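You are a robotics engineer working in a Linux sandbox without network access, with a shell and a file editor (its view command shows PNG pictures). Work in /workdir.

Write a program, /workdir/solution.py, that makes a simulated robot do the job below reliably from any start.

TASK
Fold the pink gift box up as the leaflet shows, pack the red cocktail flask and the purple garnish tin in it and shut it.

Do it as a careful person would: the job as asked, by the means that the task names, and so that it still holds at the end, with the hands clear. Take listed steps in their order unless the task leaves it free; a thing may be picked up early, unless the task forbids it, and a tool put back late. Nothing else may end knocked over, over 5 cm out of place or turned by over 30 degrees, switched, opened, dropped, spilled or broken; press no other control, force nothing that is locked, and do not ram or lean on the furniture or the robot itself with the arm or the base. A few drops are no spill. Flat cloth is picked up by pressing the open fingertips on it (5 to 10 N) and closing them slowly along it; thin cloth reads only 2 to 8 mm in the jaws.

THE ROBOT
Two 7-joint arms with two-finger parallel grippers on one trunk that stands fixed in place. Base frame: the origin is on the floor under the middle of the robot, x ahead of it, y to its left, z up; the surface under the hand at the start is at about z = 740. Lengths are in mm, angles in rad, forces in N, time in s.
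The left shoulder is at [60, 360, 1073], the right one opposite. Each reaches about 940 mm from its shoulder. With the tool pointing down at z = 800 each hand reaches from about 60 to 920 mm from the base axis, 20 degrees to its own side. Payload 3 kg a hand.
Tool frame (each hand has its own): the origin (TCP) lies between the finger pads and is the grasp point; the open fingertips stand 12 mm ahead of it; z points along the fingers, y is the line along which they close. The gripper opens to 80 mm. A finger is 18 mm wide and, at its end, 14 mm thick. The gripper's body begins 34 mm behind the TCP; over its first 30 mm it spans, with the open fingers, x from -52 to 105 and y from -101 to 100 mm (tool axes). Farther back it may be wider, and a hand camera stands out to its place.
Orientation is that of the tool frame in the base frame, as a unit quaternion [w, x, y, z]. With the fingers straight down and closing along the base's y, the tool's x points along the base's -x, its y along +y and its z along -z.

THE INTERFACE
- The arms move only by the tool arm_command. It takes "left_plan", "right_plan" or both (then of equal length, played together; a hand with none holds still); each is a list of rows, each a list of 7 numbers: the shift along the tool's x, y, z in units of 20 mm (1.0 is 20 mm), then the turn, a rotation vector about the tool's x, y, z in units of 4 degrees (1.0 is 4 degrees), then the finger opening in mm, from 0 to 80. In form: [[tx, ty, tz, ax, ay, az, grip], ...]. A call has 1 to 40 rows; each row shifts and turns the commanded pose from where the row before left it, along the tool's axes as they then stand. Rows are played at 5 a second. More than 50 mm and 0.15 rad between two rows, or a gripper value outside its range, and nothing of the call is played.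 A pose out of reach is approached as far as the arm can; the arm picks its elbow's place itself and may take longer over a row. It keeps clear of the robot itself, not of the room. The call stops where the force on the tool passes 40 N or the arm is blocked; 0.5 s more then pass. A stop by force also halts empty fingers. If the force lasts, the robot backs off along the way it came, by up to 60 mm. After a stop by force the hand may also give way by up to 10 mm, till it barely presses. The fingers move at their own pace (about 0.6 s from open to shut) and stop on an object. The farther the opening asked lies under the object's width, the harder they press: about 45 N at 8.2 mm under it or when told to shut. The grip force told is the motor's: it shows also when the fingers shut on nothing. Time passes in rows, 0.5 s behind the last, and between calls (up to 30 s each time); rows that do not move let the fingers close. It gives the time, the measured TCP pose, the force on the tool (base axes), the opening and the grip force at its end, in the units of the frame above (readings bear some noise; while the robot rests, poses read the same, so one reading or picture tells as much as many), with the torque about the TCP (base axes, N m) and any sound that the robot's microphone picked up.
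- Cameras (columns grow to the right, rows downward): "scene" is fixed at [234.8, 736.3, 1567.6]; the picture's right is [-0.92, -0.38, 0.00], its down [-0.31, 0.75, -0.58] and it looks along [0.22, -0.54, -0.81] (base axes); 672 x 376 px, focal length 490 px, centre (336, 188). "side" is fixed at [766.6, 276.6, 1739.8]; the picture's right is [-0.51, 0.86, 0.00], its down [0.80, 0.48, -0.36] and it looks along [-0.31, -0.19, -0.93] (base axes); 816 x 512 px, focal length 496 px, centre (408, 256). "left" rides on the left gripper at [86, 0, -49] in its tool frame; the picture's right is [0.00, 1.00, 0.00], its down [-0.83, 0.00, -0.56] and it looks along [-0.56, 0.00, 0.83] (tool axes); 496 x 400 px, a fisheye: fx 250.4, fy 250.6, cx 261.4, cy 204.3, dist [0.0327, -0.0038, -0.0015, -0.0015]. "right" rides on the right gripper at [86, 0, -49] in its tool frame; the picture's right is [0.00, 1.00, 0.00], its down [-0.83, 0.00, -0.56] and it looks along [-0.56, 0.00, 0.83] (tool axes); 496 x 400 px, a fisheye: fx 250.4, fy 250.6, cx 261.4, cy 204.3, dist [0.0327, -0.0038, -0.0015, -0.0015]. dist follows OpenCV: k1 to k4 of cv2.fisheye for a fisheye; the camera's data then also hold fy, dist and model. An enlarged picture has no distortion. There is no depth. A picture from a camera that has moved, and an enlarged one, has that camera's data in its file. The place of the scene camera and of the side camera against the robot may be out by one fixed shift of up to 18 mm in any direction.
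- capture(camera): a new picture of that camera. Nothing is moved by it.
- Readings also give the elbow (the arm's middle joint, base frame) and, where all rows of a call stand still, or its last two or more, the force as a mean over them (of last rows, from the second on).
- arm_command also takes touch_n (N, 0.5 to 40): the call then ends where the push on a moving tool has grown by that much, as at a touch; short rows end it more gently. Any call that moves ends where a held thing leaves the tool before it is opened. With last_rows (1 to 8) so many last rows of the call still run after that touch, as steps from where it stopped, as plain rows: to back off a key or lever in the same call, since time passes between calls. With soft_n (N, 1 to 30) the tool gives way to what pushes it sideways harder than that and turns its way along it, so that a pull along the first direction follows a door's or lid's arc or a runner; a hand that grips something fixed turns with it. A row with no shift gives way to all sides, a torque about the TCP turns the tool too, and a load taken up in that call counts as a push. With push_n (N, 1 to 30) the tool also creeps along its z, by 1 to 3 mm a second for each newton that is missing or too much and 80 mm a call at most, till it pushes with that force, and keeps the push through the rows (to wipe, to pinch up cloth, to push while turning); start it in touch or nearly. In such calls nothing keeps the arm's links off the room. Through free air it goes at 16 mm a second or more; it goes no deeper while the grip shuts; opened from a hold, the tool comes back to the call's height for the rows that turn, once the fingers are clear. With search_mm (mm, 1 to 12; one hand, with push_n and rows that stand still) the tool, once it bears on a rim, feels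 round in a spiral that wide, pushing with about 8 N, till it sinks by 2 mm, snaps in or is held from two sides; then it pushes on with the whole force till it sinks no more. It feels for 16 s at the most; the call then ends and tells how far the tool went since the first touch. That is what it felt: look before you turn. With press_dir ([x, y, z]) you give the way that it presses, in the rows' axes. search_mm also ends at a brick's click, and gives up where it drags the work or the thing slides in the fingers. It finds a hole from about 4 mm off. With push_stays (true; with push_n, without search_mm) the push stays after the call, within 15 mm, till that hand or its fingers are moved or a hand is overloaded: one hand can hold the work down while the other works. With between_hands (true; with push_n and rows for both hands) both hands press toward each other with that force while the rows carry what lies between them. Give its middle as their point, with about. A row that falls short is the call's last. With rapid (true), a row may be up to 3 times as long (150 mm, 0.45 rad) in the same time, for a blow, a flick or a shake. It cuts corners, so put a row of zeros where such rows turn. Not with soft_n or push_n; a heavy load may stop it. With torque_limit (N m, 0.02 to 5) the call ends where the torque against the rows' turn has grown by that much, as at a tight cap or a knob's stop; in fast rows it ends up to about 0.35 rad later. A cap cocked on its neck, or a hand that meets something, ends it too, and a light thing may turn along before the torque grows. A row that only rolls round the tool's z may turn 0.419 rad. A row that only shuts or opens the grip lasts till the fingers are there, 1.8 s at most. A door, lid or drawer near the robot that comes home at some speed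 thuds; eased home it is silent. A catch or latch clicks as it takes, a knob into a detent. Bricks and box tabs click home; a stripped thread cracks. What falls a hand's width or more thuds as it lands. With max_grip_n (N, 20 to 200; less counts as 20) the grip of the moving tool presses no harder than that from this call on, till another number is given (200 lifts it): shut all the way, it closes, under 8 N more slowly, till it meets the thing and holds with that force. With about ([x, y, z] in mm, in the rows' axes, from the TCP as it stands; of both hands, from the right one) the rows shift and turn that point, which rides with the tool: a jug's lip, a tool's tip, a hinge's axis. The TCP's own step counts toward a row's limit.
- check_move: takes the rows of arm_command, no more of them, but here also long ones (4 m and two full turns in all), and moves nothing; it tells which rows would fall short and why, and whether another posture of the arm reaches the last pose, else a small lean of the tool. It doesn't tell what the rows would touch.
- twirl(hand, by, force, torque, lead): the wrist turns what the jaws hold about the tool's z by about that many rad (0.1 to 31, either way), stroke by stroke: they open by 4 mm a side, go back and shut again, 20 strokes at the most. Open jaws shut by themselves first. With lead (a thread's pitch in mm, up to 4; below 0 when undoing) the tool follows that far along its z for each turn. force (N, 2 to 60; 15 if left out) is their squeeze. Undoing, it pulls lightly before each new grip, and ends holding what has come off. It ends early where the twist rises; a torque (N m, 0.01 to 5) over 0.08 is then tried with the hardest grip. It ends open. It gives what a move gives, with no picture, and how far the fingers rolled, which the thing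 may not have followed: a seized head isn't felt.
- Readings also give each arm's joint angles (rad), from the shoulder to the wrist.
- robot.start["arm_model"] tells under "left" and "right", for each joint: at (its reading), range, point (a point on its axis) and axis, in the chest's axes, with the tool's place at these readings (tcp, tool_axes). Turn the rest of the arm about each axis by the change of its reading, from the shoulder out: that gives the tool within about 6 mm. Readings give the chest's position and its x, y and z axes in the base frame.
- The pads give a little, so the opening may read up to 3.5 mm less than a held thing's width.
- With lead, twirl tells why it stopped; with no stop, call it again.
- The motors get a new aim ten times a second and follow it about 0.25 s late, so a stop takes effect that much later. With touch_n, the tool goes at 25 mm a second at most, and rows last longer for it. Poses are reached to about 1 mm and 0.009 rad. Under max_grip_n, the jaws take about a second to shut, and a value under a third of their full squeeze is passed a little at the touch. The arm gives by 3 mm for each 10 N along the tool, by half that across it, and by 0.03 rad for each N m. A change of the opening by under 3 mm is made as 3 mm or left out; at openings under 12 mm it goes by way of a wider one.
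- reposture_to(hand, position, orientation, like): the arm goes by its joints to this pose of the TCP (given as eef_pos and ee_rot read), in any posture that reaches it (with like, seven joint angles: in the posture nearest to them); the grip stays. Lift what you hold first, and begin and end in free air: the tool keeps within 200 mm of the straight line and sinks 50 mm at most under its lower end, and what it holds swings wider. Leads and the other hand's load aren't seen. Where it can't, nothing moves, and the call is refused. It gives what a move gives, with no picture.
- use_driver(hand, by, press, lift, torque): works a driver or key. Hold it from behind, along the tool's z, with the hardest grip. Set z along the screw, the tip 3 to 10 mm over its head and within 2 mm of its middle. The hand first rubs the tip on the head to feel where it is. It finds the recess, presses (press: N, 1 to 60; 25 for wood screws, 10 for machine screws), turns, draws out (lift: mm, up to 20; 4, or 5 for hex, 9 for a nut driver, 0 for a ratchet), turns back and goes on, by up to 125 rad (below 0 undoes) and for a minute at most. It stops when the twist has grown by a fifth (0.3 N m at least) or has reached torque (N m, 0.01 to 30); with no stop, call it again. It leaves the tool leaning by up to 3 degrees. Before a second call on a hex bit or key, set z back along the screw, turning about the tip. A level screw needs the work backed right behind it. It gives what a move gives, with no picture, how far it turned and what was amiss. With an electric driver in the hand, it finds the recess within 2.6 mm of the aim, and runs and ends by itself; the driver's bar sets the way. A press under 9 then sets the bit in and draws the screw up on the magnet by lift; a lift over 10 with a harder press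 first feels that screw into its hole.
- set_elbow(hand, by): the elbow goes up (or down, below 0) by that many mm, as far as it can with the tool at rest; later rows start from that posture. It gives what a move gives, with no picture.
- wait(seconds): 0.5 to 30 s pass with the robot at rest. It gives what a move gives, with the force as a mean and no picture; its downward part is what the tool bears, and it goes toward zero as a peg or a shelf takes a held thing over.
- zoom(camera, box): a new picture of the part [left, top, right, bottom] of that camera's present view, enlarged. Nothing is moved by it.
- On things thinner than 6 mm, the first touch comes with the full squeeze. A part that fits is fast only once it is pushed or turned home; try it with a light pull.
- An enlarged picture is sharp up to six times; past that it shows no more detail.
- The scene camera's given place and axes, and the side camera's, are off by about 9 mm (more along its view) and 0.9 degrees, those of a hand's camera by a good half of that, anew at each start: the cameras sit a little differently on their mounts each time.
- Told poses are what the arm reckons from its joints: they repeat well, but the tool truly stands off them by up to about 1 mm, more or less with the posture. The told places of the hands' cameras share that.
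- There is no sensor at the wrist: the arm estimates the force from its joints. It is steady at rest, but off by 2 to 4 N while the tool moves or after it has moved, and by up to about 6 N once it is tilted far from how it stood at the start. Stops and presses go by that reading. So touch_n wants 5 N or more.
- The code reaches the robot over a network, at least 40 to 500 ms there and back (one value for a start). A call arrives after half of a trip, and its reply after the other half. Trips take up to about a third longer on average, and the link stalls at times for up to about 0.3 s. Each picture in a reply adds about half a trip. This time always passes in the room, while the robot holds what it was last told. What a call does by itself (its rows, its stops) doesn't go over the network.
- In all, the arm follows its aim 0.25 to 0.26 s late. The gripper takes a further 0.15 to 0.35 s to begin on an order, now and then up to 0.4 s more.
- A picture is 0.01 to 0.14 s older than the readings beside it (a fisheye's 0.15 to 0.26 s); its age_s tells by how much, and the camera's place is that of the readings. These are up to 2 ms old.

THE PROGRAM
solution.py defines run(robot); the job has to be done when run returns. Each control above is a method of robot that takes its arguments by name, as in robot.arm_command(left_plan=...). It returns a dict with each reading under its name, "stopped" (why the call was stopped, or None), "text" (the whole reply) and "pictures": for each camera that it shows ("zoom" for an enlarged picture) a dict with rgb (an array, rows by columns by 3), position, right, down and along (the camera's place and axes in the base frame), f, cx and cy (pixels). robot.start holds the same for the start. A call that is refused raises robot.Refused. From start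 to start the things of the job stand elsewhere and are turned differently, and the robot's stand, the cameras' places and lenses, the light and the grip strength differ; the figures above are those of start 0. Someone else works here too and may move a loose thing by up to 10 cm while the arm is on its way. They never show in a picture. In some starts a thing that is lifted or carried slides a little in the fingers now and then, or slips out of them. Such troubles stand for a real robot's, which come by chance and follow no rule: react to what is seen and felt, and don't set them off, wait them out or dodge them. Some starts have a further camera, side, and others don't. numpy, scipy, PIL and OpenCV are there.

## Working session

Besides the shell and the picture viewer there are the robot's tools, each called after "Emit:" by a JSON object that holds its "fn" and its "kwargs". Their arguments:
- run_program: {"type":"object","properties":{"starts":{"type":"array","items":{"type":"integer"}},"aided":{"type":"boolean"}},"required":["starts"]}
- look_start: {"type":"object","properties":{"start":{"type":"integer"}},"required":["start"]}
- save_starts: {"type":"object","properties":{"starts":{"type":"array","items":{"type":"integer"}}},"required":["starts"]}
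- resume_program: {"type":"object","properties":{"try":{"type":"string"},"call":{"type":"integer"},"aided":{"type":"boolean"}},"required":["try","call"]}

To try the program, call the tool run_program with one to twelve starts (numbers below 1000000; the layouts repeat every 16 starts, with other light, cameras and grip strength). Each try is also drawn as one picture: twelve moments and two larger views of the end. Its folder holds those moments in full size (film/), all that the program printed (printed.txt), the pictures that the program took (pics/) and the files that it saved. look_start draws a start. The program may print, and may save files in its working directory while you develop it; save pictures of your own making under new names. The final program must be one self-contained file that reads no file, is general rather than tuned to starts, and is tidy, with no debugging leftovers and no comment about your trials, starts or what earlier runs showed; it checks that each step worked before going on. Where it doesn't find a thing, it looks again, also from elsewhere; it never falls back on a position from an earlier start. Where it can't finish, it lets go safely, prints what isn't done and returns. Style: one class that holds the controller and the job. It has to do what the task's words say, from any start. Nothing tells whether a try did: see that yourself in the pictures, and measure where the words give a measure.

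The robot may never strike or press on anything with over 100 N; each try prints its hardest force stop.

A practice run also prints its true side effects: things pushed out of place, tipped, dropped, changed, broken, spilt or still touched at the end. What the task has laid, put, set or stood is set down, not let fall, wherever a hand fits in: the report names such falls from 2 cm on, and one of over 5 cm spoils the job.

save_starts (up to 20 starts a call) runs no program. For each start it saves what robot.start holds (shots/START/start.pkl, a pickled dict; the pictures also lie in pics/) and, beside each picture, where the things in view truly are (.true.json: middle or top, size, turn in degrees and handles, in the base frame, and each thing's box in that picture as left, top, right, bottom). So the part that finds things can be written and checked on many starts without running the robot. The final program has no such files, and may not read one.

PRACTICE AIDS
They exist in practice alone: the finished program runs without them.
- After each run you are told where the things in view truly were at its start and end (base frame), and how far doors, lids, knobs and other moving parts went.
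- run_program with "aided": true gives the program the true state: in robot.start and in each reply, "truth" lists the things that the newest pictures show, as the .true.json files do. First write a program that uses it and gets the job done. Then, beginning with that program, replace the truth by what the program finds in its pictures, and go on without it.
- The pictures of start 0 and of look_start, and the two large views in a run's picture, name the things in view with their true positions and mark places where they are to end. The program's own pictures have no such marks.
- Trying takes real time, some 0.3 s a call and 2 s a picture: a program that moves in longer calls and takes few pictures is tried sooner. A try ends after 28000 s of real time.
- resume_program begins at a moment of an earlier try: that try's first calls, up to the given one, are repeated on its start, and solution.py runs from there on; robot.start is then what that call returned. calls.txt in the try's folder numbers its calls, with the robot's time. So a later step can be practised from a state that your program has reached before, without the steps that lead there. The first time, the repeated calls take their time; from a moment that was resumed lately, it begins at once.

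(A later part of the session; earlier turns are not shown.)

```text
truly, at the start (base frame, mm): pink gift box middle [540.0, 20.0, 741.0], turned -161.0 degrees; red cocktail flask middle [736.0, -340.0, 749.0], turned 154.0 degrees; pink gift box inside top [541.0, 19.0, 743.0], turned -161.0 degrees; purple garnish tin middle [437.0, -267.0, 748.0], turned 166.0 degrees; pink gift box right lid wing middle [524.0, -213.0, 741.0], turned to 0.0 degrees (shut 90.0, open 0.0); pink gift box lid flap middle [643.0, -272.0, 741.0], turned to 0.0 degrees (shut 90.0, open 0.0); leaflet middle [781.0, 319.0, 873.0], turned -86.0 degrees; pink gift box lid middle [610.0, -179.0, 741.0], turned to 0.0 degrees (shut 90.0, open 0.0); pink gift box left front ear middle [602.0, 156.0, 741.0], turned to -0.0 degrees (shut 90.0, open 0.0); pink gift box left side middle [638.0, 54.0, 741.0], turned to -0.0 degrees (shut 90.0, open 0.0); pink gift box right back ear middle [479.0, -115.0, 741.0], turned to 0.0 degrees (shut 90.0, open 0.0); pink gift box front wall middle [505.0, 122.0, 741.0], turned to -0.0 degrees (shut 90.0, open 0.0); pink gift box wall top middle [495.0, 151.0, 741.0], turned to -0.0 degrees (shut 90.0, open 0.0); pink gift box inner wall middle [485.0, 178.0, 741.0], turned to -0.0 degrees (shut 90.0, open 0.0); pink gift box back wall middle [576.0, -82.0, 741.0], turned to -0.0 degrees (shut 90.0, open 0.0); pink gift box left lid wing middle [699.0, -152.0, 741.0], turned to 0.0 degrees (shut 90.0, open 0.0)
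truly, at the end (base frame, mm): pink gift box middle [454.0, 164.0, 741.0], turned 179.0 degrees; red cocktail flask middle [449.0, 185.0, 752.0], turned 89.0 degrees; pink gift box inside top [454.0, 162.0, 743.0], turned 179.0 degrees; purple garnish tin middle [451.0, 123.0, 751.0], turned 74.0 degrees; red oak chip tin middle [445.0, 620.0, 763.0], turned -90.0 degrees; blue almond dish middle [550.0, 615.0, 754.0], turned -90.0 degrees; small whisky glass middle [550.0, 697.0, 780.0], turned -90.0 degrees; oak smoker top middle [442.0, 713.0, 759.0], turned -90.0 degrees; pink gift box wall top middle [455.0, 242.0, 794.0], turned to 91.2 degrees (shut 90.0, open 0.0); pink gift box back wall middle [452.0, 81.0, 768.0], turned to 87.6 degrees (shut 90.0, open 0.0); pink gift box front wall middle [455.0, 246.0, 768.0], turned to 89.5 degrees (shut 90.0, open 0.0); pink gift box right back ear middle [405.0, 86.0, 768.0], turned to 89.5 degrees (shut 90.0, open 0.0); pink gift box lid flap middle [455.0, 234.0, 774.0], turned to 87.7 degrees (shut 90.0, open 0.0); pink gift box right front ear middle [408.0, 243.0, 768.0], turned to 89.6 degrees (shut 90.0, open 0.0); pink gift box inner wall middle [455.0, 239.0, 768.0], turned to 88.0 degrees (shut 90.0, open 0.0); pink gift box left back ear middle [500.0, 85.0, 768.0], turned to 89.4 degrees (shut 90.0, open 0.0)
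truly, parts that move: pink gift box right lid wing turns from 90 (shut) to 0 (open) degrees: 0 at the start, 0 to 154.3 on the way, 90.2 at the end; pink gift box lid flap turns from 90 (shut) to 0 (open) degrees: 0 at the start, 0 to 115.5 on the way, 87.7 at the end; pink gift box lid turns from 90 (shut) to 0 (open) degrees: 0 at the start, -1.3 to 91.9 on the way, 91.9 at the end; pink gift box left front ear turns from 90 (shut) to 0 (open) degrees: -0 at the start, -0.1 to 139.1 on the way, 89.6 at the end; pink gift box left side turns from 90 (shut) to 0 (open) degrees: -0 at the start, -0 to 134 on the way, 89.3 at the end; pink gift box right back ear turns from 90 (shut) to 0 (open) degrees: 0 at the start, 0 to 141.6 on the way, 89.5 at the end; pink gift box front wall turns from 90 (shut) to 0 (open) degrees: -0 at the start, -1.9 to 90.5 on the way, 89.5 at the end; pink gift box wall top turns from 90 (shut) to 0 (open) degrees: -0 at the start, -0.4 to 97.9 on the way, 91.2 at the end
The box is folded, packed and shut.

start 141: the program ran to its end; ended at 972 s after 600 calls; force stops 0; side effects: none; picture: runs/083_start141/film.png
truly, at the start (base frame, mm): pink gift box middle [521.0, 226.0, 741.0], turned 153.0 degrees; red cocktail flask middle [493.0, -211.0, 749.0], turned -21.0 degrees; pink gift box inside top [520.0, 224.0, 743.0], turned 153.0 degrees; purple garnish tin middle [743.0, -183.0, 748.0], turned -46.0 degrees; pink gift box right side middle [429.0, 272.0, 741.0], turned to -0.0 degrees (shut 90.0, open 0.0); pink gift box right front ear middle [477.0, 368.0, 741.0], turned to -0.0 degrees (shut 90.0, open 0.0); pink gift box front wall middle [570.0, 323.0, 741.0], turned to -0.0 degrees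 (shut 90.0, open 0.0); pink gift box wall top middle [583.0, 349.0, 741.0], turned to -0.0 degrees (shut 90.0, open 0.0); pink gift box inner wall middle [596.0, 376.0, 741.0], turned to -0.0 degrees (shut 90.0, open 0.0); pink gift box right back ear middle [381.0, 176.0, 741.0], turned to 0.0 degrees (shut 90.0, open 0.0); pink gift box back wall middle [473.0, 129.0, 741.0], turned to -0.0 degrees (shut 90.0, open 0.0); pink gift box left side middle [614.0, 180.0, 741.0], turned to -0.0 degrees (shut 90.0, open 0.0); pink gift box left front ear middle [661.0, 276.0, 741.0], turned to -0.0 degrees (shut 90.0, open 0.0); pink gift box left lid wing middle [508.0, -8.0, 741.0], turned to 0.0 degrees (shut 90.0, open 0.0); pink gift box left back ear middle [565.0, 83.0, 741.0], turned to 0.0 degrees (shut 90.0, open 0.0); pink gift box right lid wing middle [343.0, 75.0, 741.0], turned to 0.0 degrees (shut 90.0, open 0.0)
truly, at the end (base frame, mm): pink gift box middle [443.0, 163.0, 741.0], turned 178.0 degrees; red cocktail flask middle [441.0, 183.0, 752.0], turned -93.0 degrees; pink gift box inside top [443.0, 161.0, 743.0], turned 178.0 degrees; purple garnish tin middle [440.0, 124.0, 751.0], turned -136.0 degrees; red oak chip tin middle [445.0, 720.0, 763.0], turned -90.0 degrees; pink gift box wall top middle [446.0, 241.0, 795.0], turned to 88.4 degrees (shut 90.0, open 0.0); pink gift box back wall middle [440.0, 80.0, 768.0], turned to 87.6 degrees (shut 90.0, open 0.0); blue almond dish middle [550.0, 715.0, 754.0], turned -90.0 degrees; pink gift box front wall middle [446.0, 244.0, 768.0], turned to 89.5 degrees (shut 90.0, open 0.0); pink gift box left back ear middle [488.0, 82.0, 768.0], turned to 89.4 degrees (shut 90.0, open 0.0); pink gift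 box lid flap middle [446.0, 233.0, 775.0], turned to 88.1 degrees (shut 90.0, open 0.0); pink gift box right back ear middle [393.0, 86.0, 768.0], turned to 89.5 degrees (shut 90.0, open 0.0); pink gift box right front ear middle [399.0, 243.0, 768.0], turned to 89.6 degrees (shut 90.0, open 0.0); pink gift box inner wall middle [446.0, 237.0, 768.0], turned to 90.8 degrees (shut 90.0, open 0.0); pink gift box left front ear middle [494.0, 239.0, 768.0], turned to 89.6 degrees (shut 90.0, open 0.0); leaflet middle [786.0, 434.0, 873.0], turned -86.0 degrees
truly, parts that move: pink gift box right side turns from 90 (shut) to 0 (open) degrees: -0 at the start, -0 to 126.5 on the way, 90 at the end; pink gift box right front ear turns from 90 (shut) to 0 (open) degrees: -0 at the start, -0 to 138.8 on the way, 89.6 at the end; pink gift box front wall turns from 90 (shut) to 0 (open) degrees: -0 at the start, -1.5 to 90.6 on the way, 89.5 at the end; pink gift box wall top turns from 90 (shut) to 0 (open) degrees: -0 at the start, -0.3 to 97.6 on the way, 88.4 at the end; pink gift box inner wall turns from 90 (shut) to 0 (open) degrees: -0 at the start, -0.2 to 109.7 on the way, 90.8 at the end; pink gift box right back ear turns from 90 (shut) to 0 (open) degrees: 0 at the start, 0 to 140.7 on the way, 89.5 at the end; pink gift box back wall turns from 90 (shut) to 0 (open) degrees: -0 at the start, -2.1 to 90.5 on the way, 87.6 at the end; pink gift box left side turns from 90 (shut) to 0 (open) degrees: -0 at the start, -0 to 134.4 on the way, 89.2 at the end
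The box is folded, packed and shut.

start 142: the program ran to its end; ended at 964 s after 548 calls; force stops 0; side effects: none; picture: runs/083_start142/film.png
truly, at the start (base frame, mm): pink gift box middle [606.0, 106.0, 741.0], turned 161.0 degrees; red cocktail flask middle [597.0, -326.0, 749.0], turned 54.0 degrees; pink gift box inside top [606.0, 105.0, 743.0], turned 161.0 degrees; purple garnish tin middle [832.0, -370.0, 748.0], turned 38.0 degrees; pink gift box right side middle [508.0, 139.0, 741.0], turned to -0.0 degrees (shut 90.0, open 0.0); pink gift box front wall middle [641.0, 209.0, 741.0], turned to -0.0 degrees (shut 90.0, open 0.0); pink gift box right front ear middle [543.0, 241.0, 741.0], turned to -0.0 degrees (shut 90.0, open 0.0); pink gift box back wall middle [571.0, 4.0, 741.0], turned to -0.0 degrees (shut 90.0, open 0.0); pink gift box wall top middle [650.0, 237.0, 741.0], turned to -0.0 degrees (shut 90.0, open 0.0); pink gift box right back ear middle [474.0, 37.0, 741.0], turned to 0.0 degrees (shut 90.0, open 0.0); pink gift box left side middle [704.0, 73.0, 741.0], turned to -0.0 degrees (shut 90.0, open 0.0); pink gift box inner wall middle [660.0, 265.0, 741.0], turned to -0.0 degrees (shut 90.0, open 0.0); pink gift box left front ear middle [738.0, 175.0, 741.0], turned to -0.0 degrees (shut 90.0, open 0.0); pink gift box left back ear middle [669.0, -29.0, 741.0], turned to 0.0 degrees (shut 90.0, open 0.0); leaflet middle [864.0, 209.0, 873.0], turned -85.0 degrees; pink gift box lid middle [538.0, -94.0, 741.0], turned to 0.0 degrees (shut 90.0, open 0.0)
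truly, at the end (base frame, mm): pink gift box middle [553.0, 186.0, 741.0], turned 178.0 degrees; red cocktail flask middle [551.0, 206.0, 752.0], turned 87.0 degrees; purple garnish tin middle [551.0, 146.0, 751.0], turned -55.0 degrees; red oak chip tin middle [545.0, 620.0, 763.0], turned -90.0 degrees; pink gift box wall top middle [556.0, 264.0, 794.0], turned to 90.8 degrees (shut 90.0, open 0.0); blue almond dish middle [650.0, 615.0, 754.0], turned -90.0 degrees; oak smoker top middle [542.0, 713.0, 759.0], turned -90.0 degrees; pink gift box front wall middle [556.0, 268.0, 768.0], turned to 89.5 degrees (shut 90.0, open 0.0); pink gift box lid flap middle [556.0, 256.0, 775.0], turned to 88.1 degrees (shut 90.0, open 0.0); pink gift box inner wall middle [556.0, 261.0, 768.0], turned to 88.5 degrees (shut 90.0, open 0.0); small whisky glass middle [650.0, 697.0, 780.0], turned -90.0 degrees; pink gift box left front ear middle [604.0, 263.0, 768.0], turned to 89.6 degrees (shut 90.0, open 0.0); pink gift box right back ear middle [503.0, 109.0, 768.0], turned to 89.5 degrees (shut 90.0, open 0.0); pink gift box back wall middle [550.0, 103.0, 768.0], turned to 87.6 degrees (shut 90.0, open 0.0); pink gift box right lid wing middle [481.0, 185.0, 775.0], turned to 91.0 degrees (shut 90.0, open 0.0); pink gift box right side middle [477.0, 189.0, 768.0], turned to 90.1 degrees (shut 90.0, open 0.0)
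truly, parts that move: pink gift box right side turns from 90 (shut) to 0 (open) degrees: -0 at the start, -0 to 126.8 on the way, 90.1 at the end; pink gift box front wall turns from 90 (shut) to 0 (open) degrees: -0 at the start, -0.5 to 90.5 on the way, 89.5 at the end; pink gift box right front ear turns from 90 (shut) to 0 (open) degrees: -0 at the start, -0 to 140.7 on the way, 89.6 at the end; pink gift box back wall turns from 90 (shut) to 0 (open) degrees: -0 at the start, -2.2 to 90.5 on the way, 87.6 at the end; pink gift box wall top turns from 90 (shut) to 0 (open) degrees: -0 at the start, -0 to 97.5 on the way, 90.8 at the end; pink gift box right back ear turns from 90 (shut) to 0 (open) degrees: 0 at the start, 0 to 142 on the way, 89.5 at the end; pink gift box left side turns from 90 (shut) to 0 (open) degrees: -0 at the start, -0 to 134.3 on the way, 89.2 at the end; pink gift box inner wall turns from 90 (shut) to 0 (open) degrees: -0 at the start, -0 to 106 on the way, 88.5 at the end
The box is folded, packed and shut.

start 143: the program ran to its end; ended at 1149 s after 625 calls; force stops 0; side effects: none; picture: runs/083_start143/film.png
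truly, at the start (base frame, mm): pink gift box middle [686.0, 156.0, 741.0], turned 12.0 degrees; red cocktail flask middle [829.0, -237.0, 749.0], turned 148.0 degrees; pink gift box inside top [686.0, 158.0, 743.0], turned 12.0 degrees; purple garnish tin middle [604.0, -243.0, 748.0], turned -164.0 degrees; pink gift box left back ear middle [564.0, 241.0, 741.0], turned to 0.0 degrees (shut 90.0, open 0.0); pink gift box left side middle [585.0, 136.0, 741.0], turned to -0.0 degrees (shut 90.0, open 0.0); pink gift box left lid wing middle [553.0, 348.0, 741.0], turned to 0.0 degrees (shut 90.0, open 0.0); pink gift box back wall middle [665.0, 263.0, 741.0], turned to -0.0 degrees (shut 90.0, open 0.0); pink gift box left front ear middle [607.0, 31.0, 741.0], turned to -0.0 degrees (shut 90.0, open 0.0); pink gift box inner wall middle [720.0, -8.0, 741.0], turned to -0.0 degrees (shut 90.0, open 0.0); pink gift box lid middle [644.0, 363.0, 741.0], turned to 0.0 degrees (shut 90.0, open 0.0); pink gift box wall top middle [714.0, 21.0, 741.0], turned to -0.0 degrees (shut 90.0, open 0.0); pink gift box front wall middle [708.0, 50.0, 741.0], turned to -0.0 degrees (shut 90.0, open 0.0); pink gift box right back ear middle [766.0, 282.0, 741.0], turned to 0.0 degrees (shut 90.0, open 0.0); pink gift box right side middle [788.0, 177.0, 741.0], turned to -0.0 degrees (shut 90.0, open 0.0); pink gift box lid flap middle [625.0, 460.0, 741.0], turned to 0.0 degrees (shut 90.0, open 0.0)
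truly, at the end (base frame, mm): pink gift box middle [608.0, 167.0, 741.0], turned 179.0 degrees; red cocktail flask middle [602.0, 187.0, 752.0], turned 89.0 degrees; pink gift box inside top [608.0, 166.0, 743.0], turned 179.0 degrees; purple garnish tin middle [606.0, 131.0, 751.0], turned 90.0 degrees; red oak chip tin middle [595.0, 620.0, 763.0], turned -90.0 degrees; oak smoker top middle [592.0, 713.0, 759.0], turned -90.0 degrees; pink gift box wall top middle [609.0, 246.0, 795.0], turned to 89.8 degrees (shut 90.0, open 0.0); pink gift box right front ear middle [562.0, 247.0, 768.0], turned to 89.6 degrees (shut 90.0, open 0.0); pink gift box right back ear middle [560.0, 90.0, 768.0], turned to 89.5 degrees (shut 90.0, open 0.0); blue almond dish middle [700.0, 615.0, 754.0], turned -90.0 degrees; pink gift box front wall middle [609.0, 249.0, 768.0], turned to 89.5 degrees (shut 90.0, open 0.0); pink gift box lid flap middle [609.0, 238.0, 776.0], turned to 88.4 degrees (shut 90.0, open 0.0); pink gift box inner wall middle [609.0, 242.0, 768.0], turned to 89.5 degrees (shut 90.0, open 0.0); pink gift box back wall middle [607.0, 85.0, 768.0], turned to 87.5 degrees (shut 90.0, open 0.0); small whisky glass middle [700.0, 697.0, 780.0], turned -90.0 degrees; pink gift box left front ear middle [657.0, 245.0, 768.0], turned to 89.6 degrees (shut 90.0, open 0.0)
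truly, parts that move: pink gift box left back ear turns from 90 (shut) to 0 (open) degrees: 0 at the start, 0 to 141.7 on the way, 89.4 at the end; pink gift box left side turns from 90 (shut) to 0 (open) degrees: -0 at the start, -0 to 126 on the way, 89.2 at the end; pink gift box left lid wing turns from 90 (shut) to 0 (open) degrees: 0 at the start, 0 to 152.4 on the way, 91 at the end; pink gift box back wall turns from 90 (shut) to 0 (open) degrees: -0 at the start, -2.3 to 90.5 on the way, 87.5 at the end; pink gift box left front ear turns from 90 (shut) to 0 (open) degrees: -0 at the start, -0 to 139 on the way, 89.6 at the end; pink gift box inner wall turns from 90 (shut) to 0 (open) degrees: -0 at the start, -0 to 105.9 on the way, 89.5 at the end; pink gift box lid turns from 90 (shut) to 0 (open) degrees: 0 at the start, -1.1 to 91.2 on the way, 91.2 at the end; pink gift box wall top turns from 90 (shut) to 0 (open) degrees: -0 at the start, -0 to 97.5 on the way, 89.8 at the end
pack the tin: stopped in row 4 (right hand): the held thing left the tool; the commanded pose is now the measured one
The box is folded, packed and shut.
```

```bash
cd /workdir && cmp solution.py keep/solution_083.py && echo same && ls runs | tail -15
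```

```text
same
080_start131
081_start131
082_start131
083_start132
083_start133
083_start134
083_start135
083_start136
083_start137
083_start138
083_start139
083_start140
083_start141
083_start142
083_start143
```

View /workdir/runs/083_start143/film.png

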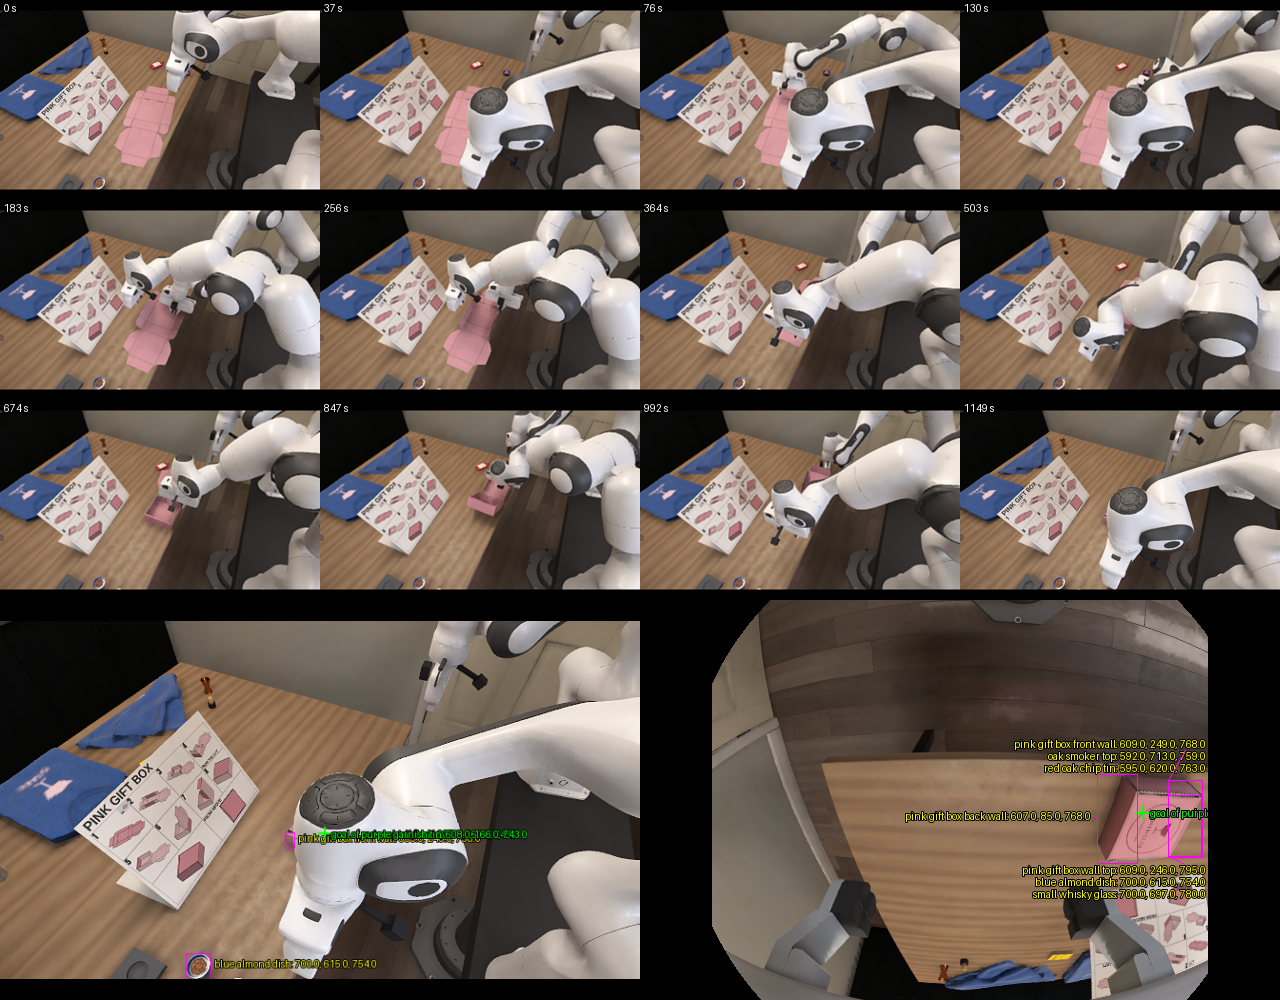

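Emit:
{"fn": "run_program", "kwargs": {"starts": [144,145,146,147,148,149,150,151,152,153,154,155]}}

```text
start 144: the program ran to its end; ended at 961 s after 615 calls; force stops 0; side effects: none; picture: runs/084_start144/film.png
truly, at the start (base frame, mm): pink gift box middle [458.0, 306.0, 741.0], turned -176.0 degrees; red cocktail flask middle [666.0, -131.0, 749.0], turned -35.0 degrees; pink gift box inside top [458.0, 304.0, 743.0], turned -176.0 degrees; purple garnish tin middle [408.0, -93.0, 748.0], turned 162.0 degrees; pink gift box left front ear middle [553.0, 421.0, 741.0], turned to -0.0 degrees (shut 90.0, open 0.0); pink gift box left side middle [561.0, 314.0, 741.0], turned to -0.0 degrees (shut 90.0, open 0.0); leaflet middle [780.0, 342.0, 873.0], turned -88.0 degrees; pink gift box front wall middle [450.0, 414.0, 741.0], turned to -0.0 degrees (shut 90.0, open 0.0); pink gift box wall top middle [448.0, 444.0, 741.0], turned to -0.0 degrees (shut 90.0, open 0.0); pink gift box inner wall middle [446.0, 473.0, 741.0], turned to -0.0 degrees (shut 90.0, open 0.0); pink gift box left back ear middle [569.0, 207.0, 741.0], turned to 0.0 degrees (shut 90.0, open 0.0); pink gift box lid flap middle [481.0, -3.0, 741.0], turned to 0.0 degrees (shut 90.0, open 0.0); pink gift box right front ear middle [348.0, 406.0, 741.0], turned to -0.0 degrees (shut 90.0, open 0.0); pink gift box back wall middle [466.0, 198.0, 741.0], turned to -0.0 degrees (shut 90.0, open 0.0); pink gift box right side middle [355.0, 298.0, 741.0], turned to -0.0 degrees (shut 90.0, open 0.0); pink gift box left lid wing middle [567.0, 99.0, 741.0], turned to 0.0 degrees (shut 90.0, open 0.0)
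truly, at the end (base frame, mm): pink gift box middle [452.0, 172.0, 741.0], turned -179.0 degrees; red cocktail flask middle [447.0, 193.0, 752.0], turned -89.0 degrees; pink gift box inside top [452.0, 171.0, 743.0], turned -179.0 degrees; purple garnish tin middle [451.0, 136.0, 751.0], turned 72.0 degrees; pink gift box wall top middle [451.0, 251.0, 795.0], turned to 88.4 degrees (shut 90.0, open 0.0); pink gift box front wall middle [451.0, 254.0, 768.0], turned to 89.5 degrees (shut 90.0, open 0.0); pink gift box lid flap middle [451.0, 243.0, 775.0], turned to 88.1 degrees (shut 90.0, open 0.0); pink gift box inner wall middle [451.0, 247.0, 768.0], turned to 90.8 degrees (shut 90.0, open 0.0); pink gift box left front ear middle [499.0, 251.0, 768.0], turned to 89.6 degrees (shut 90.0, open 0.0); pink gift box right front ear middle [404.0, 250.0, 768.0], turned to 89.6 degrees (shut 90.0, open 0.0); pink gift box back wall middle [453.0, 90.0, 768.0], turned to 87.6 degrees (shut 90.0, open 0.0); pink gift box right back ear middle [405.0, 93.0, 768.0], turned to 89.5 degrees (shut 90.0, open 0.0); pink gift box left back ear middle [500.0, 94.0, 768.0], turned to 89.5 degrees (shut 90.0, open 0.0); pink gift box lid middle [452.0, 165.0, 796.0], turned to 91.5 degrees (shut 90.0, open 0.0); leaflet middle [780.0, 342.0, 873.0], turned -88.0 degrees; pink gift box left lid wing middle [524.0, 169.0, 775.0], turned to 90.4 degrees (shut 90.0, open 0.0)
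truly, parts that move: pink gift box left front ear turns from 90 (shut) to 0 (open) degrees: -0 at the start, -0 to 140.2 on the way, 89.6 at the end; pink gift box left side turns from 90 (shut) to 0 (open) degrees: -0 at the start, -0 to 131.3 on the way, 89.2 at the end; pink gift box front wall turns from 90 (shut) to 0 (open) degrees: -0 at the start, -2 to 90.5 on the way, 89.5 at the end; pink gift box wall top turns from 90 (shut) to 0 (open) degrees: -0 at the start, -0.6 to 98 on the way, 88.4 at the end; pink gift box inner wall turns from 90 (shut) to 0 (open) degrees: -0 at the start, -0.4 to 108.2 on the way, 90.8 at the end; pink gift box left back ear turns from 90 (shut) to 0 (open) degrees: 0 at the start, 0 to 141.1 on the way, 89.5 at the end; pink gift box lid flap turns from 90 (shut) to 0 (open) degrees: 0 at the start, 0 to 114.8 on the way, 88.1 at the end; pink gift box right front ear turns from 90 (shut) to 0 (open) degrees: -0 at the start, -0 to 136.2 on the way, 89.6 at the end
raise the far side: the right hand finds no way
The box is folded, packed and shut.

start 145: the program ran to its end; ended at 1042 s after 615 calls; force stops 0; side effects: none; picture: runs/084_start145/film.png
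truly, at the start (base frame, mm): pink gift box middle [545.0, 201.0, 741.0], turned -163.0 degrees; red cocktail flask middle [483.0, -146.0, 749.0], turned 141.0 degrees; pink gift box inside top [546.0, 199.0, 743.0], turned -163.0 degrees; purple garnish tin middle [730.0, -186.0, 748.0], turned -81.0 degrees; pink gift box lid flap middle [634.0, -96.0, 741.0], turned to 0.0 degrees (shut 90.0, open 0.0); pink gift box right lid wing middle [518.0, -31.0, 741.0], turned to 0.0 degrees (shut 90.0, open 0.0); pink gift box wall top middle [506.0, 333.0, 741.0], turned to -0.0 degrees (shut 90.0, open 0.0); pink gift box inner wall middle [498.0, 362.0, 741.0], turned to -0.0 degrees (shut 90.0, open 0.0); pink gift box front wall middle [515.0, 305.0, 741.0], turned to -0.0 degrees (shut 90.0, open 0.0); pink gift box lid middle [606.0, -2.0, 741.0], turned to 0.0 degrees (shut 90.0, open 0.0); pink gift box left front ear middle [614.0, 333.0, 741.0], turned to -0.0 degrees (shut 90.0, open 0.0); pink gift box right front ear middle [416.0, 275.0, 741.0], turned to -0.0 degrees (shut 90.0, open 0.0); pink gift box right back ear middle [477.0, 68.0, 741.0], turned to 0.0 degrees (shut 90.0, open 0.0); pink gift box left side middle [644.0, 230.0, 741.0], turned to -0.0 degrees (shut 90.0, open 0.0); pink gift box right side middle [446.0, 172.0, 741.0], turned to -0.0 degrees (shut 90.0, open 0.0); pink gift box left lid wing middle [695.0, 22.0, 741.0], turned to 0.0 degrees (shut 90.0, open 0.0)
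truly, at the end (base frame, mm): pink gift box middle [501.0, 183.0, 741.0], turned -178.0 degrees; red cocktail flask middle [497.0, 202.0, 752.0], turned -88.0 degrees; pink gift box inside top [501.0, 182.0, 743.0], turned -178.0 degrees; purple garnish tin middle [501.0, 144.0, 751.0], turned -169.0 degrees; pink gift box wall top middle [498.0, 262.0, 795.0], turned to 89.7 degrees (shut 90.0, open 0.0); pink gift box front wall middle [498.0, 265.0, 768.0], turned to 89.5 degrees (shut 90.0, open 0.0); pink gift box right front ear middle [451.0, 260.0, 768.0], turned to 89.6 degrees (shut 90.0, open 0.0); pink gift box inner wall middle [499.0, 258.0, 768.0], turned to 89.5 degrees (shut 90.0, open 0.0); pink gift box lid flap middle [499.0, 253.0, 771.0], turned to 86.8 degrees (shut 90.0, open 0.0); pink gift box left front ear middle [546.0, 263.0, 768.0], turned to 89.6 degrees (shut 90.0, open 0.0); pink gift box right back ear middle [456.0, 103.0, 768.0], turned to 89.5 degrees (shut 90.0, open 0.0); red oak chip tin middle [495.0, 770.0, 763.0], turned -90.0 degrees; pink gift box back wall middle [503.0, 101.0, 768.0], turned to 87.7 degrees (shut 90.0, open 0.0); pink gift box left back ear middle [551.0, 106.0, 768.0], turned to 89.5 degrees (shut 90.0, open 0.0); pink gift box lid middle [501.0, 176.0, 794.0], turned to 93.0 degrees (shut 90.0, open 0.0); blue almond dish middle [600.0, 765.0, 754.0], turned -90.0 degrees
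truly, parts that move: pink gift box lid flap turns from 90 (shut) to 0 (open) degrees: 0 at the start, 0 to 113.1 on the way, 86.8 at the end; pink gift box right lid wing turns from 90 (shut) to 0 (open) degrees: 0 at the start, -0.2 to 154.6 on the way, 91 at the end; pink gift box wall top turns from 90 (shut) to 0 (open) degrees: -0 at the start, -0.4 to 97.3 on the way, 89.7 at the end; pink gift box inner wall turns from 90 (shut) to 0 (open) degrees: -0 at the start, -0.3 to 111.2 on the way, 89.5 at the end; pink gift box front wall turns from 90 (shut) to 0 (open) degrees: -0 at the start, -2 to 90.5 on the way, 89.5 at the end; pink gift box lid turns from 90 (shut) to 0 (open) degrees: 0 at the start, -1 to 93 on the way, 93 at the end; pink gift box left front ear turns from 90 (shut) to 0 (open) degrees: -0 at the start, -0 to 141.1 on the way, 89.6 at the end; pink gift box right front ear turns from 90 (shut) to 0 (open) degrees: -0 at the start, -0 to 137.7 on the way, 89.6 at the end
The box is folded, packed and shut.

start 146: the program ran to its end; ended at 1170 s after 613 calls; force stops 0; side effects: none; picture: runs/084_start146/film.png
truly, at the start (base frame, mm): pink gift box middle [555.0, 152.0, 741.0], turned -167.0 degrees; red cocktail flask middle [618.0, -227.0, 749.0], turned -91.0 degrees; pink gift box inside top [555.0, 150.0, 743.0], turned -167.0 degrees; purple garnish tin middle [445.0, -122.0, 748.0], turned -172.0 degrees; pink gift box lid flap middle [622.0, -150.0, 741.0], turned to 0.0 degrees (shut 90.0, open 0.0); pink gift box wall top middle [525.0, 287.0, 741.0], turned to -0.0 degrees (shut 90.0, open 0.0); pink gift box front wall middle [531.0, 258.0, 741.0], turned to -0.0 degrees (shut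 90.0, open 0.0); pink gift box right lid wing middle [511.0, -78.0, 741.0], turned to 0.0 degrees (shut 90.0, open 0.0); pink gift box inner wall middle [518.0, 316.0, 741.0], turned to -0.0 degrees (shut 90.0, open 0.0); pink gift box left front ear middle [632.0, 279.0, 741.0], turned to -0.0 degrees (shut 90.0, open 0.0); pink gift box lid middle [600.0, -54.0, 741.0], turned to 0.0 degrees (shut 90.0, open 0.0); pink gift box right front ear middle [431.0, 235.0, 741.0], turned to -0.0 degrees (shut 90.0, open 0.0); pink gift box left side middle [655.0, 174.0, 741.0], turned to -0.0 degrees (shut 90.0, open 0.0); pink gift box right side middle [454.0, 130.0, 741.0], turned to -0.0 degrees (shut 90.0, open 0.0); pink gift box right back ear middle [477.0, 25.0, 741.0], turned to 0.0 degrees (shut 90.0, open 0.0); leaflet middle [824.0, 393.0, 873.0], turned -81.0 degrees
truly, at the end (base frame, mm): pink gift box middle [501.0, 187.0, 741.0], turned -177.0 degrees; red cocktail flask middle [497.0, 208.0, 752.0], turned -88.0 degrees; pink gift box inside top [501.0, 185.0, 743.0], turned -177.0 degrees; purple garnish tin middle [504.0, 151.0, 751.0], turned 100.0 degrees; pink gift box wall top middle [498.0, 266.0, 795.0], turned to 90.4 degrees (shut 90.0, open 0.0); pink gift box front wall middle [497.0, 269.0, 768.0], turned to 89.5 degrees (shut 90.0, open 0.0); pink gift box right front ear middle [450.0, 263.0, 768.0], turned to 89.6 degrees (shut 90.0, open 0.0); pink gift box lid flap middle [498.0, 257.0, 774.0], turned to 87.8 degrees (shut 90.0, open 0.0); pink gift box inner wall middle [498.0, 262.0, 768.0], turned to 88.9 degrees (shut 90.0, open 0.0); pink gift box left front ear middle [545.0, 268.0, 768.0], turned to 89.6 degrees (shut 90.0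, open 0.0); blue almond dish middle [600.0, 715.0, 754.0], turned -90.0 degrees; pink gift box right back ear middle [458.0, 106.0, 768.0], turned to 89.5 degrees (shut 90.0, open 0.0); pink gift box back wall middle [505.0, 105.0, 768.0], turned to 87.6 degrees (shut 90.0, open 0.0); pink gift box lid middle [502.0, 180.0, 795.0], turned to 91.8 degrees (shut 90.0, open 0.0); pink gift box left back ear middle [553.0, 111.0, 768.0], turned to 89.4 degrees (shut 90.0, open 0.0); pink gift box right lid wing middle [430.0, 180.0, 775.0], turned to 91.1 degrees (shut 90.0, open 0.0)
truly, parts that move: pink gift box lid flap turns from 90 (shut) to 0 (open) degrees: 0 at the start, 0 to 112.6 on the way, 87.8 at the end; pink gift box wall top turns from 90 (shut) to 0 (open) degrees: -0 at the start, -0 to 97.7 on the way, 90.4 at the end; pink gift box front wall turns from 90 (shut) to 0 (open) degrees: -0 at the start, -0.4 to 90.6 on the way, 89.5 at the end; pink gift box right lid wing turns from 90 (shut) to 0 (open) degrees: 0 at the start, -0.2 to 154 on the way, 91.1 at the end; pink gift box inner wall turns from 90 (shut) to 0 (open) degrees: -0 at the start, -0 to 110 on the way, 88.9 at the end; pink gift box left front ear turns from 90 (shut) to 0 (open) degrees: -0 at the start, -0 to 138.2 on the way, 89.6 at the end; pink gift box lid turns from 90 (shut) to 0 (open) degrees: 0 at the start, -1.1 to 91.8 on the way, 91.8 at the end; pink gift box right front ear turns from 90 (shut) to 0 (open) degrees: -0 at the start, -0 to 136.3 on the way, 89.6 at the end
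The box is folded, packed and shut.

start 147: the program ran to its end; ended at 1070 s after 725 calls; force stops 0; side effects: none; picture: runs/084_start147/film.png
truly, at the start (base frame, mm): pink gift box middle [649.0, 300.0, 741.0], turned 17.0 degrees; red cocktail flask middle [631.0, -22.0, 749.0], turned 77.0 degrees; pink gift box inside top [649.0, 301.0, 743.0], turned 17.0 degrees; purple garnish tin middle [865.0, 46.0, 748.0], turned 150.0 degrees; pink gift box left back ear middle [519.0, 372.0, 741.0], turned to 0.0 degrees (shut 90.0, open 0.0); pink gift box left lid wing middle [497.0, 477.0, 741.0], turned to 0.0 degrees (shut 90.0, open 0.0); pink gift box back wall middle [617.0, 403.0, 741.0], turned to -0.0 degrees (shut 90.0, open 0.0); pink gift box lid middle [586.0, 501.0, 741.0], turned to 0.0 degrees (shut 90.0, open 0.0); pink gift box left side middle [551.0, 269.0, 741.0], turned to -0.0 degrees (shut 90.0, open 0.0); pink gift box lid flap middle [557.0, 595.0, 741.0], turned to 0.0 degrees (shut 90.0, open 0.0); pink gift box right lid wing middle [673.0, 532.0, 741.0], turned to 0.0 degrees (shut 90.0, open 0.0); pink gift box right back ear middle [715.0, 433.0, 741.0], turned to 0.0 degrees (shut 90.0, open 0.0); pink gift box right side middle [748.0, 331.0, 741.0], turned to -0.0 degrees (shut 90.0, open 0.0); pink gift box left front ear middle [583.0, 166.0, 741.0], turned to -0.0 degrees (shut 90.0, open 0.0); pink gift box front wall middle [682.0, 196.0, 741.0], turned to -0.0 degrees (shut 90.0, open 0.0); pink gift box inner wall middle [699.0, 140.0, 741.0], turned to -0.0 degrees (shut 90.0, open 0.0)
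truly, at the end (base frame, mm): pink gift box middle [550.0, 193.0, 741.0], turned -180.0 degrees; red cocktail flask middle [548.0, 213.0, 752.0], turned 90.0 degrees; pink gift box inside top [550.0, 191.0, 743.0], turned -180.0 degrees; purple garnish tin middle [548.0, 154.0, 751.0], turned 60.0 degrees; pink gift box wall top middle [550.0, 272.0, 795.0], turned to 90.0 degrees (shut 90.0, open 0.0); pink gift box right front ear middle [502.0, 271.0, 768.0], turned to 89.6 degrees (shut 90.0, open 0.0); pink gift box front wall middle [550.0, 275.0, 768.0], turned to 89.5 degrees (shut 90.0, open 0.0); pink gift box inner wall middle [550.0, 268.0, 768.0], turned to 89.2 degrees (shut 90.0, open 0.0); pink gift box lid flap middle [550.0, 263.0, 772.0], turned to 87.1 degrees (shut 90.0, open 0.0); pink gift box left front ear middle [597.0, 272.0, 768.0], turned to 89.6 degrees (shut 90.0, open 0.0); pink gift box right back ear middle [504.0, 114.0, 768.0], turned to 89.5 degrees (shut 90.0, open 0.0); pink gift box back wall middle [551.0, 110.0, 768.0], turned to 87.6 degrees (shut 90.0, open 0.0); pink gift box right lid wing middle [478.0, 189.0, 774.0], turned to 89.5 degrees (shut 90.0, open 0.0); pink gift box right side middle [474.0, 193.0, 768.0], turned to 89.9 degrees (shut 90.0, open 0.0); pink gift box lid middle [550.0, 186.0, 794.0], turned to 92.6 degrees (shut 90.0, open 0.0); pink gift box left back ear middle [598.0, 115.0, 768.0], turned to 89.5 degrees (shut 90.0, open 0.0)
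truly, parts that move: pink gift box left back ear turns from 90 (shut) to 0 (open) degrees: 0 at the start, 0 to 141 on the way, 89.5 at the end; pink gift box left lid wing turns from 90 (shut) to 0 (open) degrees: 0 at the start, 0 to 154.5 on the way, 92.1 at the end; pink gift box back wall turns from 90 (shut) to 0 (open) degrees: -0 at the start, -2.3 to 90.5 on the way, 87.6 at the end; pink gift box lid turns from 90 (shut) to 0 (open) degrees: 0 at the start, -1 to 92.6 on the way, 92.6 at the end; pink gift box left side turns from 90 (shut) to 0 (open) degrees: -0 at the start, -0 to 127 on the way, 89.3 at the end; pink gift box lid flap turns from 90 (shut) to 0 (open) degrees: 0 at the start, 0 to 114.1 on the way, 87.1 at the end; pink gift box right lid wing turns from 90 (shut) to 0 (open) degrees: 0 at the start, -0.6 to 153.2 on the way, 89.5 at the end; pink gift box right back ear turns from 90 (shut) to 0 (open) degrees: 0 at the start, -0.1 to 140.7 on the way, 89.5 at the end
The box is folded, packed and shut.

start 148: the program ran to its end; ended at 886 s after 520 calls; force stops 0; side effects: none; picture: runs/084_start148/film.png
truly, at the start (base frame, mm): pink gift box middle [671.0, 89.0, 741.0], turned -160.0 degrees; red cocktail flask middle [585.0, -340.0, 749.0], turned -5.0 degrees; pink gift box inside top [671.0, 87.0, 743.0], turned -160.0 degrees; purple garnish tin middle [791.0, -290.0, 748.0], turned 149.0 degrees; pink gift box inner wall middle [612.0, 246.0, 741.0], turned to -0.0 degrees (shut 90.0, open 0.0); pink gift box wall top middle [622.0, 218.0, 741.0], turned to -0.0 degrees (shut 90.0, open 0.0); pink gift box front wall middle [633.0, 190.0, 741.0], turned to -0.0 degrees (shut 90.0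, open 0.0); pink gift box right front ear middle [536.0, 153.0, 741.0], turned to -0.0 degrees (shut 90.0, open 0.0); pink gift box left front ear middle [729.0, 225.0, 741.0], turned to -0.0 degrees (shut 90.0, open 0.0); pink gift box right side middle [574.0, 53.0, 741.0], turned to -0.0 degrees (shut 90.0, open 0.0); pink gift box left side middle [767.0, 125.0, 741.0], turned to -0.0 degrees (shut 90.0, open 0.0); pink gift box back wall middle [708.0, -13.0, 741.0], turned to -0.0 degrees (shut 90.0, open 0.0); leaflet middle [938.0, 345.0, 873.0], turned -90.0 degrees; pink gift box right back ear middle [612.0, -48.0, 741.0], turned to 0.0 degrees (shut 90.0, open 0.0); pink gift box left back ear middle [805.0, 24.0, 741.0], turned to 0.0 degrees (shut 90.0, open 0.0)
truly, at the end (base frame, mm): pink gift box middle [600.0, 182.0, 741.0], turned -179.0 degrees; red cocktail flask middle [592.0, 202.0, 752.0], turned -89.0 degrees; pink gift box inside top [600.0, 181.0, 743.0], turned -179.0 degrees; purple garnish tin middle [599.0, 145.0, 751.0], turned 60.0 degrees; red oak chip tin middle [595.0, 620.0, 763.0], turned -90.0 degrees; pink gift box wall top middle [598.0, 261.0, 795.0], turned to 89.4 degrees (shut 90.0, open 0.0); pink gift box right front ear middle [551.0, 260.0, 768.0], turned to 89.6 degrees (shut 90.0, open 0.0); oak smoker top middle [592.0, 713.0, 759.0], turned -90.0 degrees; pink gift box front wall middle [598.0, 264.0, 768.0], turned to 89.5 degrees (shut 90.0, open 0.0); pink gift box lid flap middle [598.0, 252.0, 775.0], turned to 88.2 degrees (shut 90.0, open 0.0); pink gift box inner wall middle [598.0, 257.0, 768.0], turned to 89.8 degrees (shut 90.0, open 0.0); blue almond dish middle [700.0, 615.0, 754.0], turned -90.0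 degrees; pink gift box right back ear middle [554.0, 103.0, 768.0], turned to 89.5 degrees (shut 90.0, open 0.0); pink gift box left front ear middle [646.0, 262.0, 768.0], turned to 89.6 degrees (shut 90.0, open 0.0); pink gift box back wall middle [602.0, 100.0, 768.0], turned to 87.5 degrees (shut 90.0, open 0.0); small whisky glass middle [700.0, 697.0, 780.0], turned -90.0 degrees
truly, parts that move: pink gift box inner wall turns from 90 (shut) to 0 (open) degrees: -0 at the start, -0 to 105.1 on the way, 89.8 at the end; pink gift box wall top turns from 90 (shut) to 0 (open) degrees: -0 at the start, -0 to 97.9 on the way, 89.4 at the end; pink gift box front wall turns from 90 (shut) to 0 (open) degrees: -0 at the start, -0.5 to 90.5 on the way, 89.5 at the end; pink gift box right front ear turns from 90 (shut) to 0 (open) degrees: -0 at the start, -0 to 136.5 on the way, 89.6 at the end; pink gift box left front ear turns from 90 (shut) to 0 (open) degrees: -0 at the start, -0.1 to 138.8 on the way, 89.6 at the end; pink gift box right side turns from 90 (shut) to 0 (open) degrees: -0 at the start, -0 to 126.4 on the way, 89.8 at the end; pink gift box left side turns from 90 (shut) to 0 (open) degrees: -0 at the start, -0 to 134.4 on the way, 89.2 at the end; pink gift box back wall turns from 90 (shut) to 0 (open) degrees: -0 at the start, -2.2 to 90.5 on the way, 87.5 at the end
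The box is folded, packed and shut.

start 149: the program ran to its end; ended at 1055 s after 522 calls; force stops 0; side effects: none; picture: runs/084_start149/film.png
truly, at the start (base frame, mm): pink gift box middle [588.0, 75.0, 741.0], turned 172.0 degrees; red cocktail flask middle [637.0, -339.0, 749.0], turned 161.0 degrees; pink gift box inside top [588.0, 73.0, 743.0], turned 172.0 degrees; purple garnish tin middle [532.0, -333.0, 748.0], turned -108.0 degrees; pink gift box right side middle [486.0, 90.0, 741.0], turned to -0.0 degrees (shut 90.0, open 0.0); pink gift box right front ear middle [502.0, 196.0, 741.0], turned to -0.0 degrees (shut 90.0, open 0.0); pink gift box front wall middle [604.0, 182.0, 741.0], turned to -0.0 degrees (shut 90.0, open 0.0); pink gift box right back ear middle [471.0, -16.0, 741.0], turned to 0.0 degrees (shut 90.0, open 0.0); pink gift box back wall middle [573.0, -32.0, 741.0], turned to -0.0 degrees (shut 90.0, open 0.0); pink gift box wall top middle [608.0, 212.0, 741.0], turned to -0.0 degrees (shut 90.0, open 0.0); pink gift box left side middle [690.0, 60.0, 741.0], turned to -0.0 degrees (shut 90.0, open 0.0); pink gift box inner wall middle [613.0, 241.0, 741.0], turned to -0.0 degrees (shut 90.0, open 0.0); pink gift box lid flap middle [543.0, -231.0, 741.0], turned to 0.0 degrees (shut 90.0, open 0.0); pink gift box left front ear middle [706.0, 167.0, 741.0], turned to -0.0 degrees (shut 90.0, open 0.0); pink gift box left back ear middle [675.0, -46.0, 741.0], turned to 0.0 degrees (shut 90.0, open 0.0); pink gift box right lid wing middle [466.0, -124.0, 741.0], turned to 0.0 degrees (shut 90.0, open 0.0)
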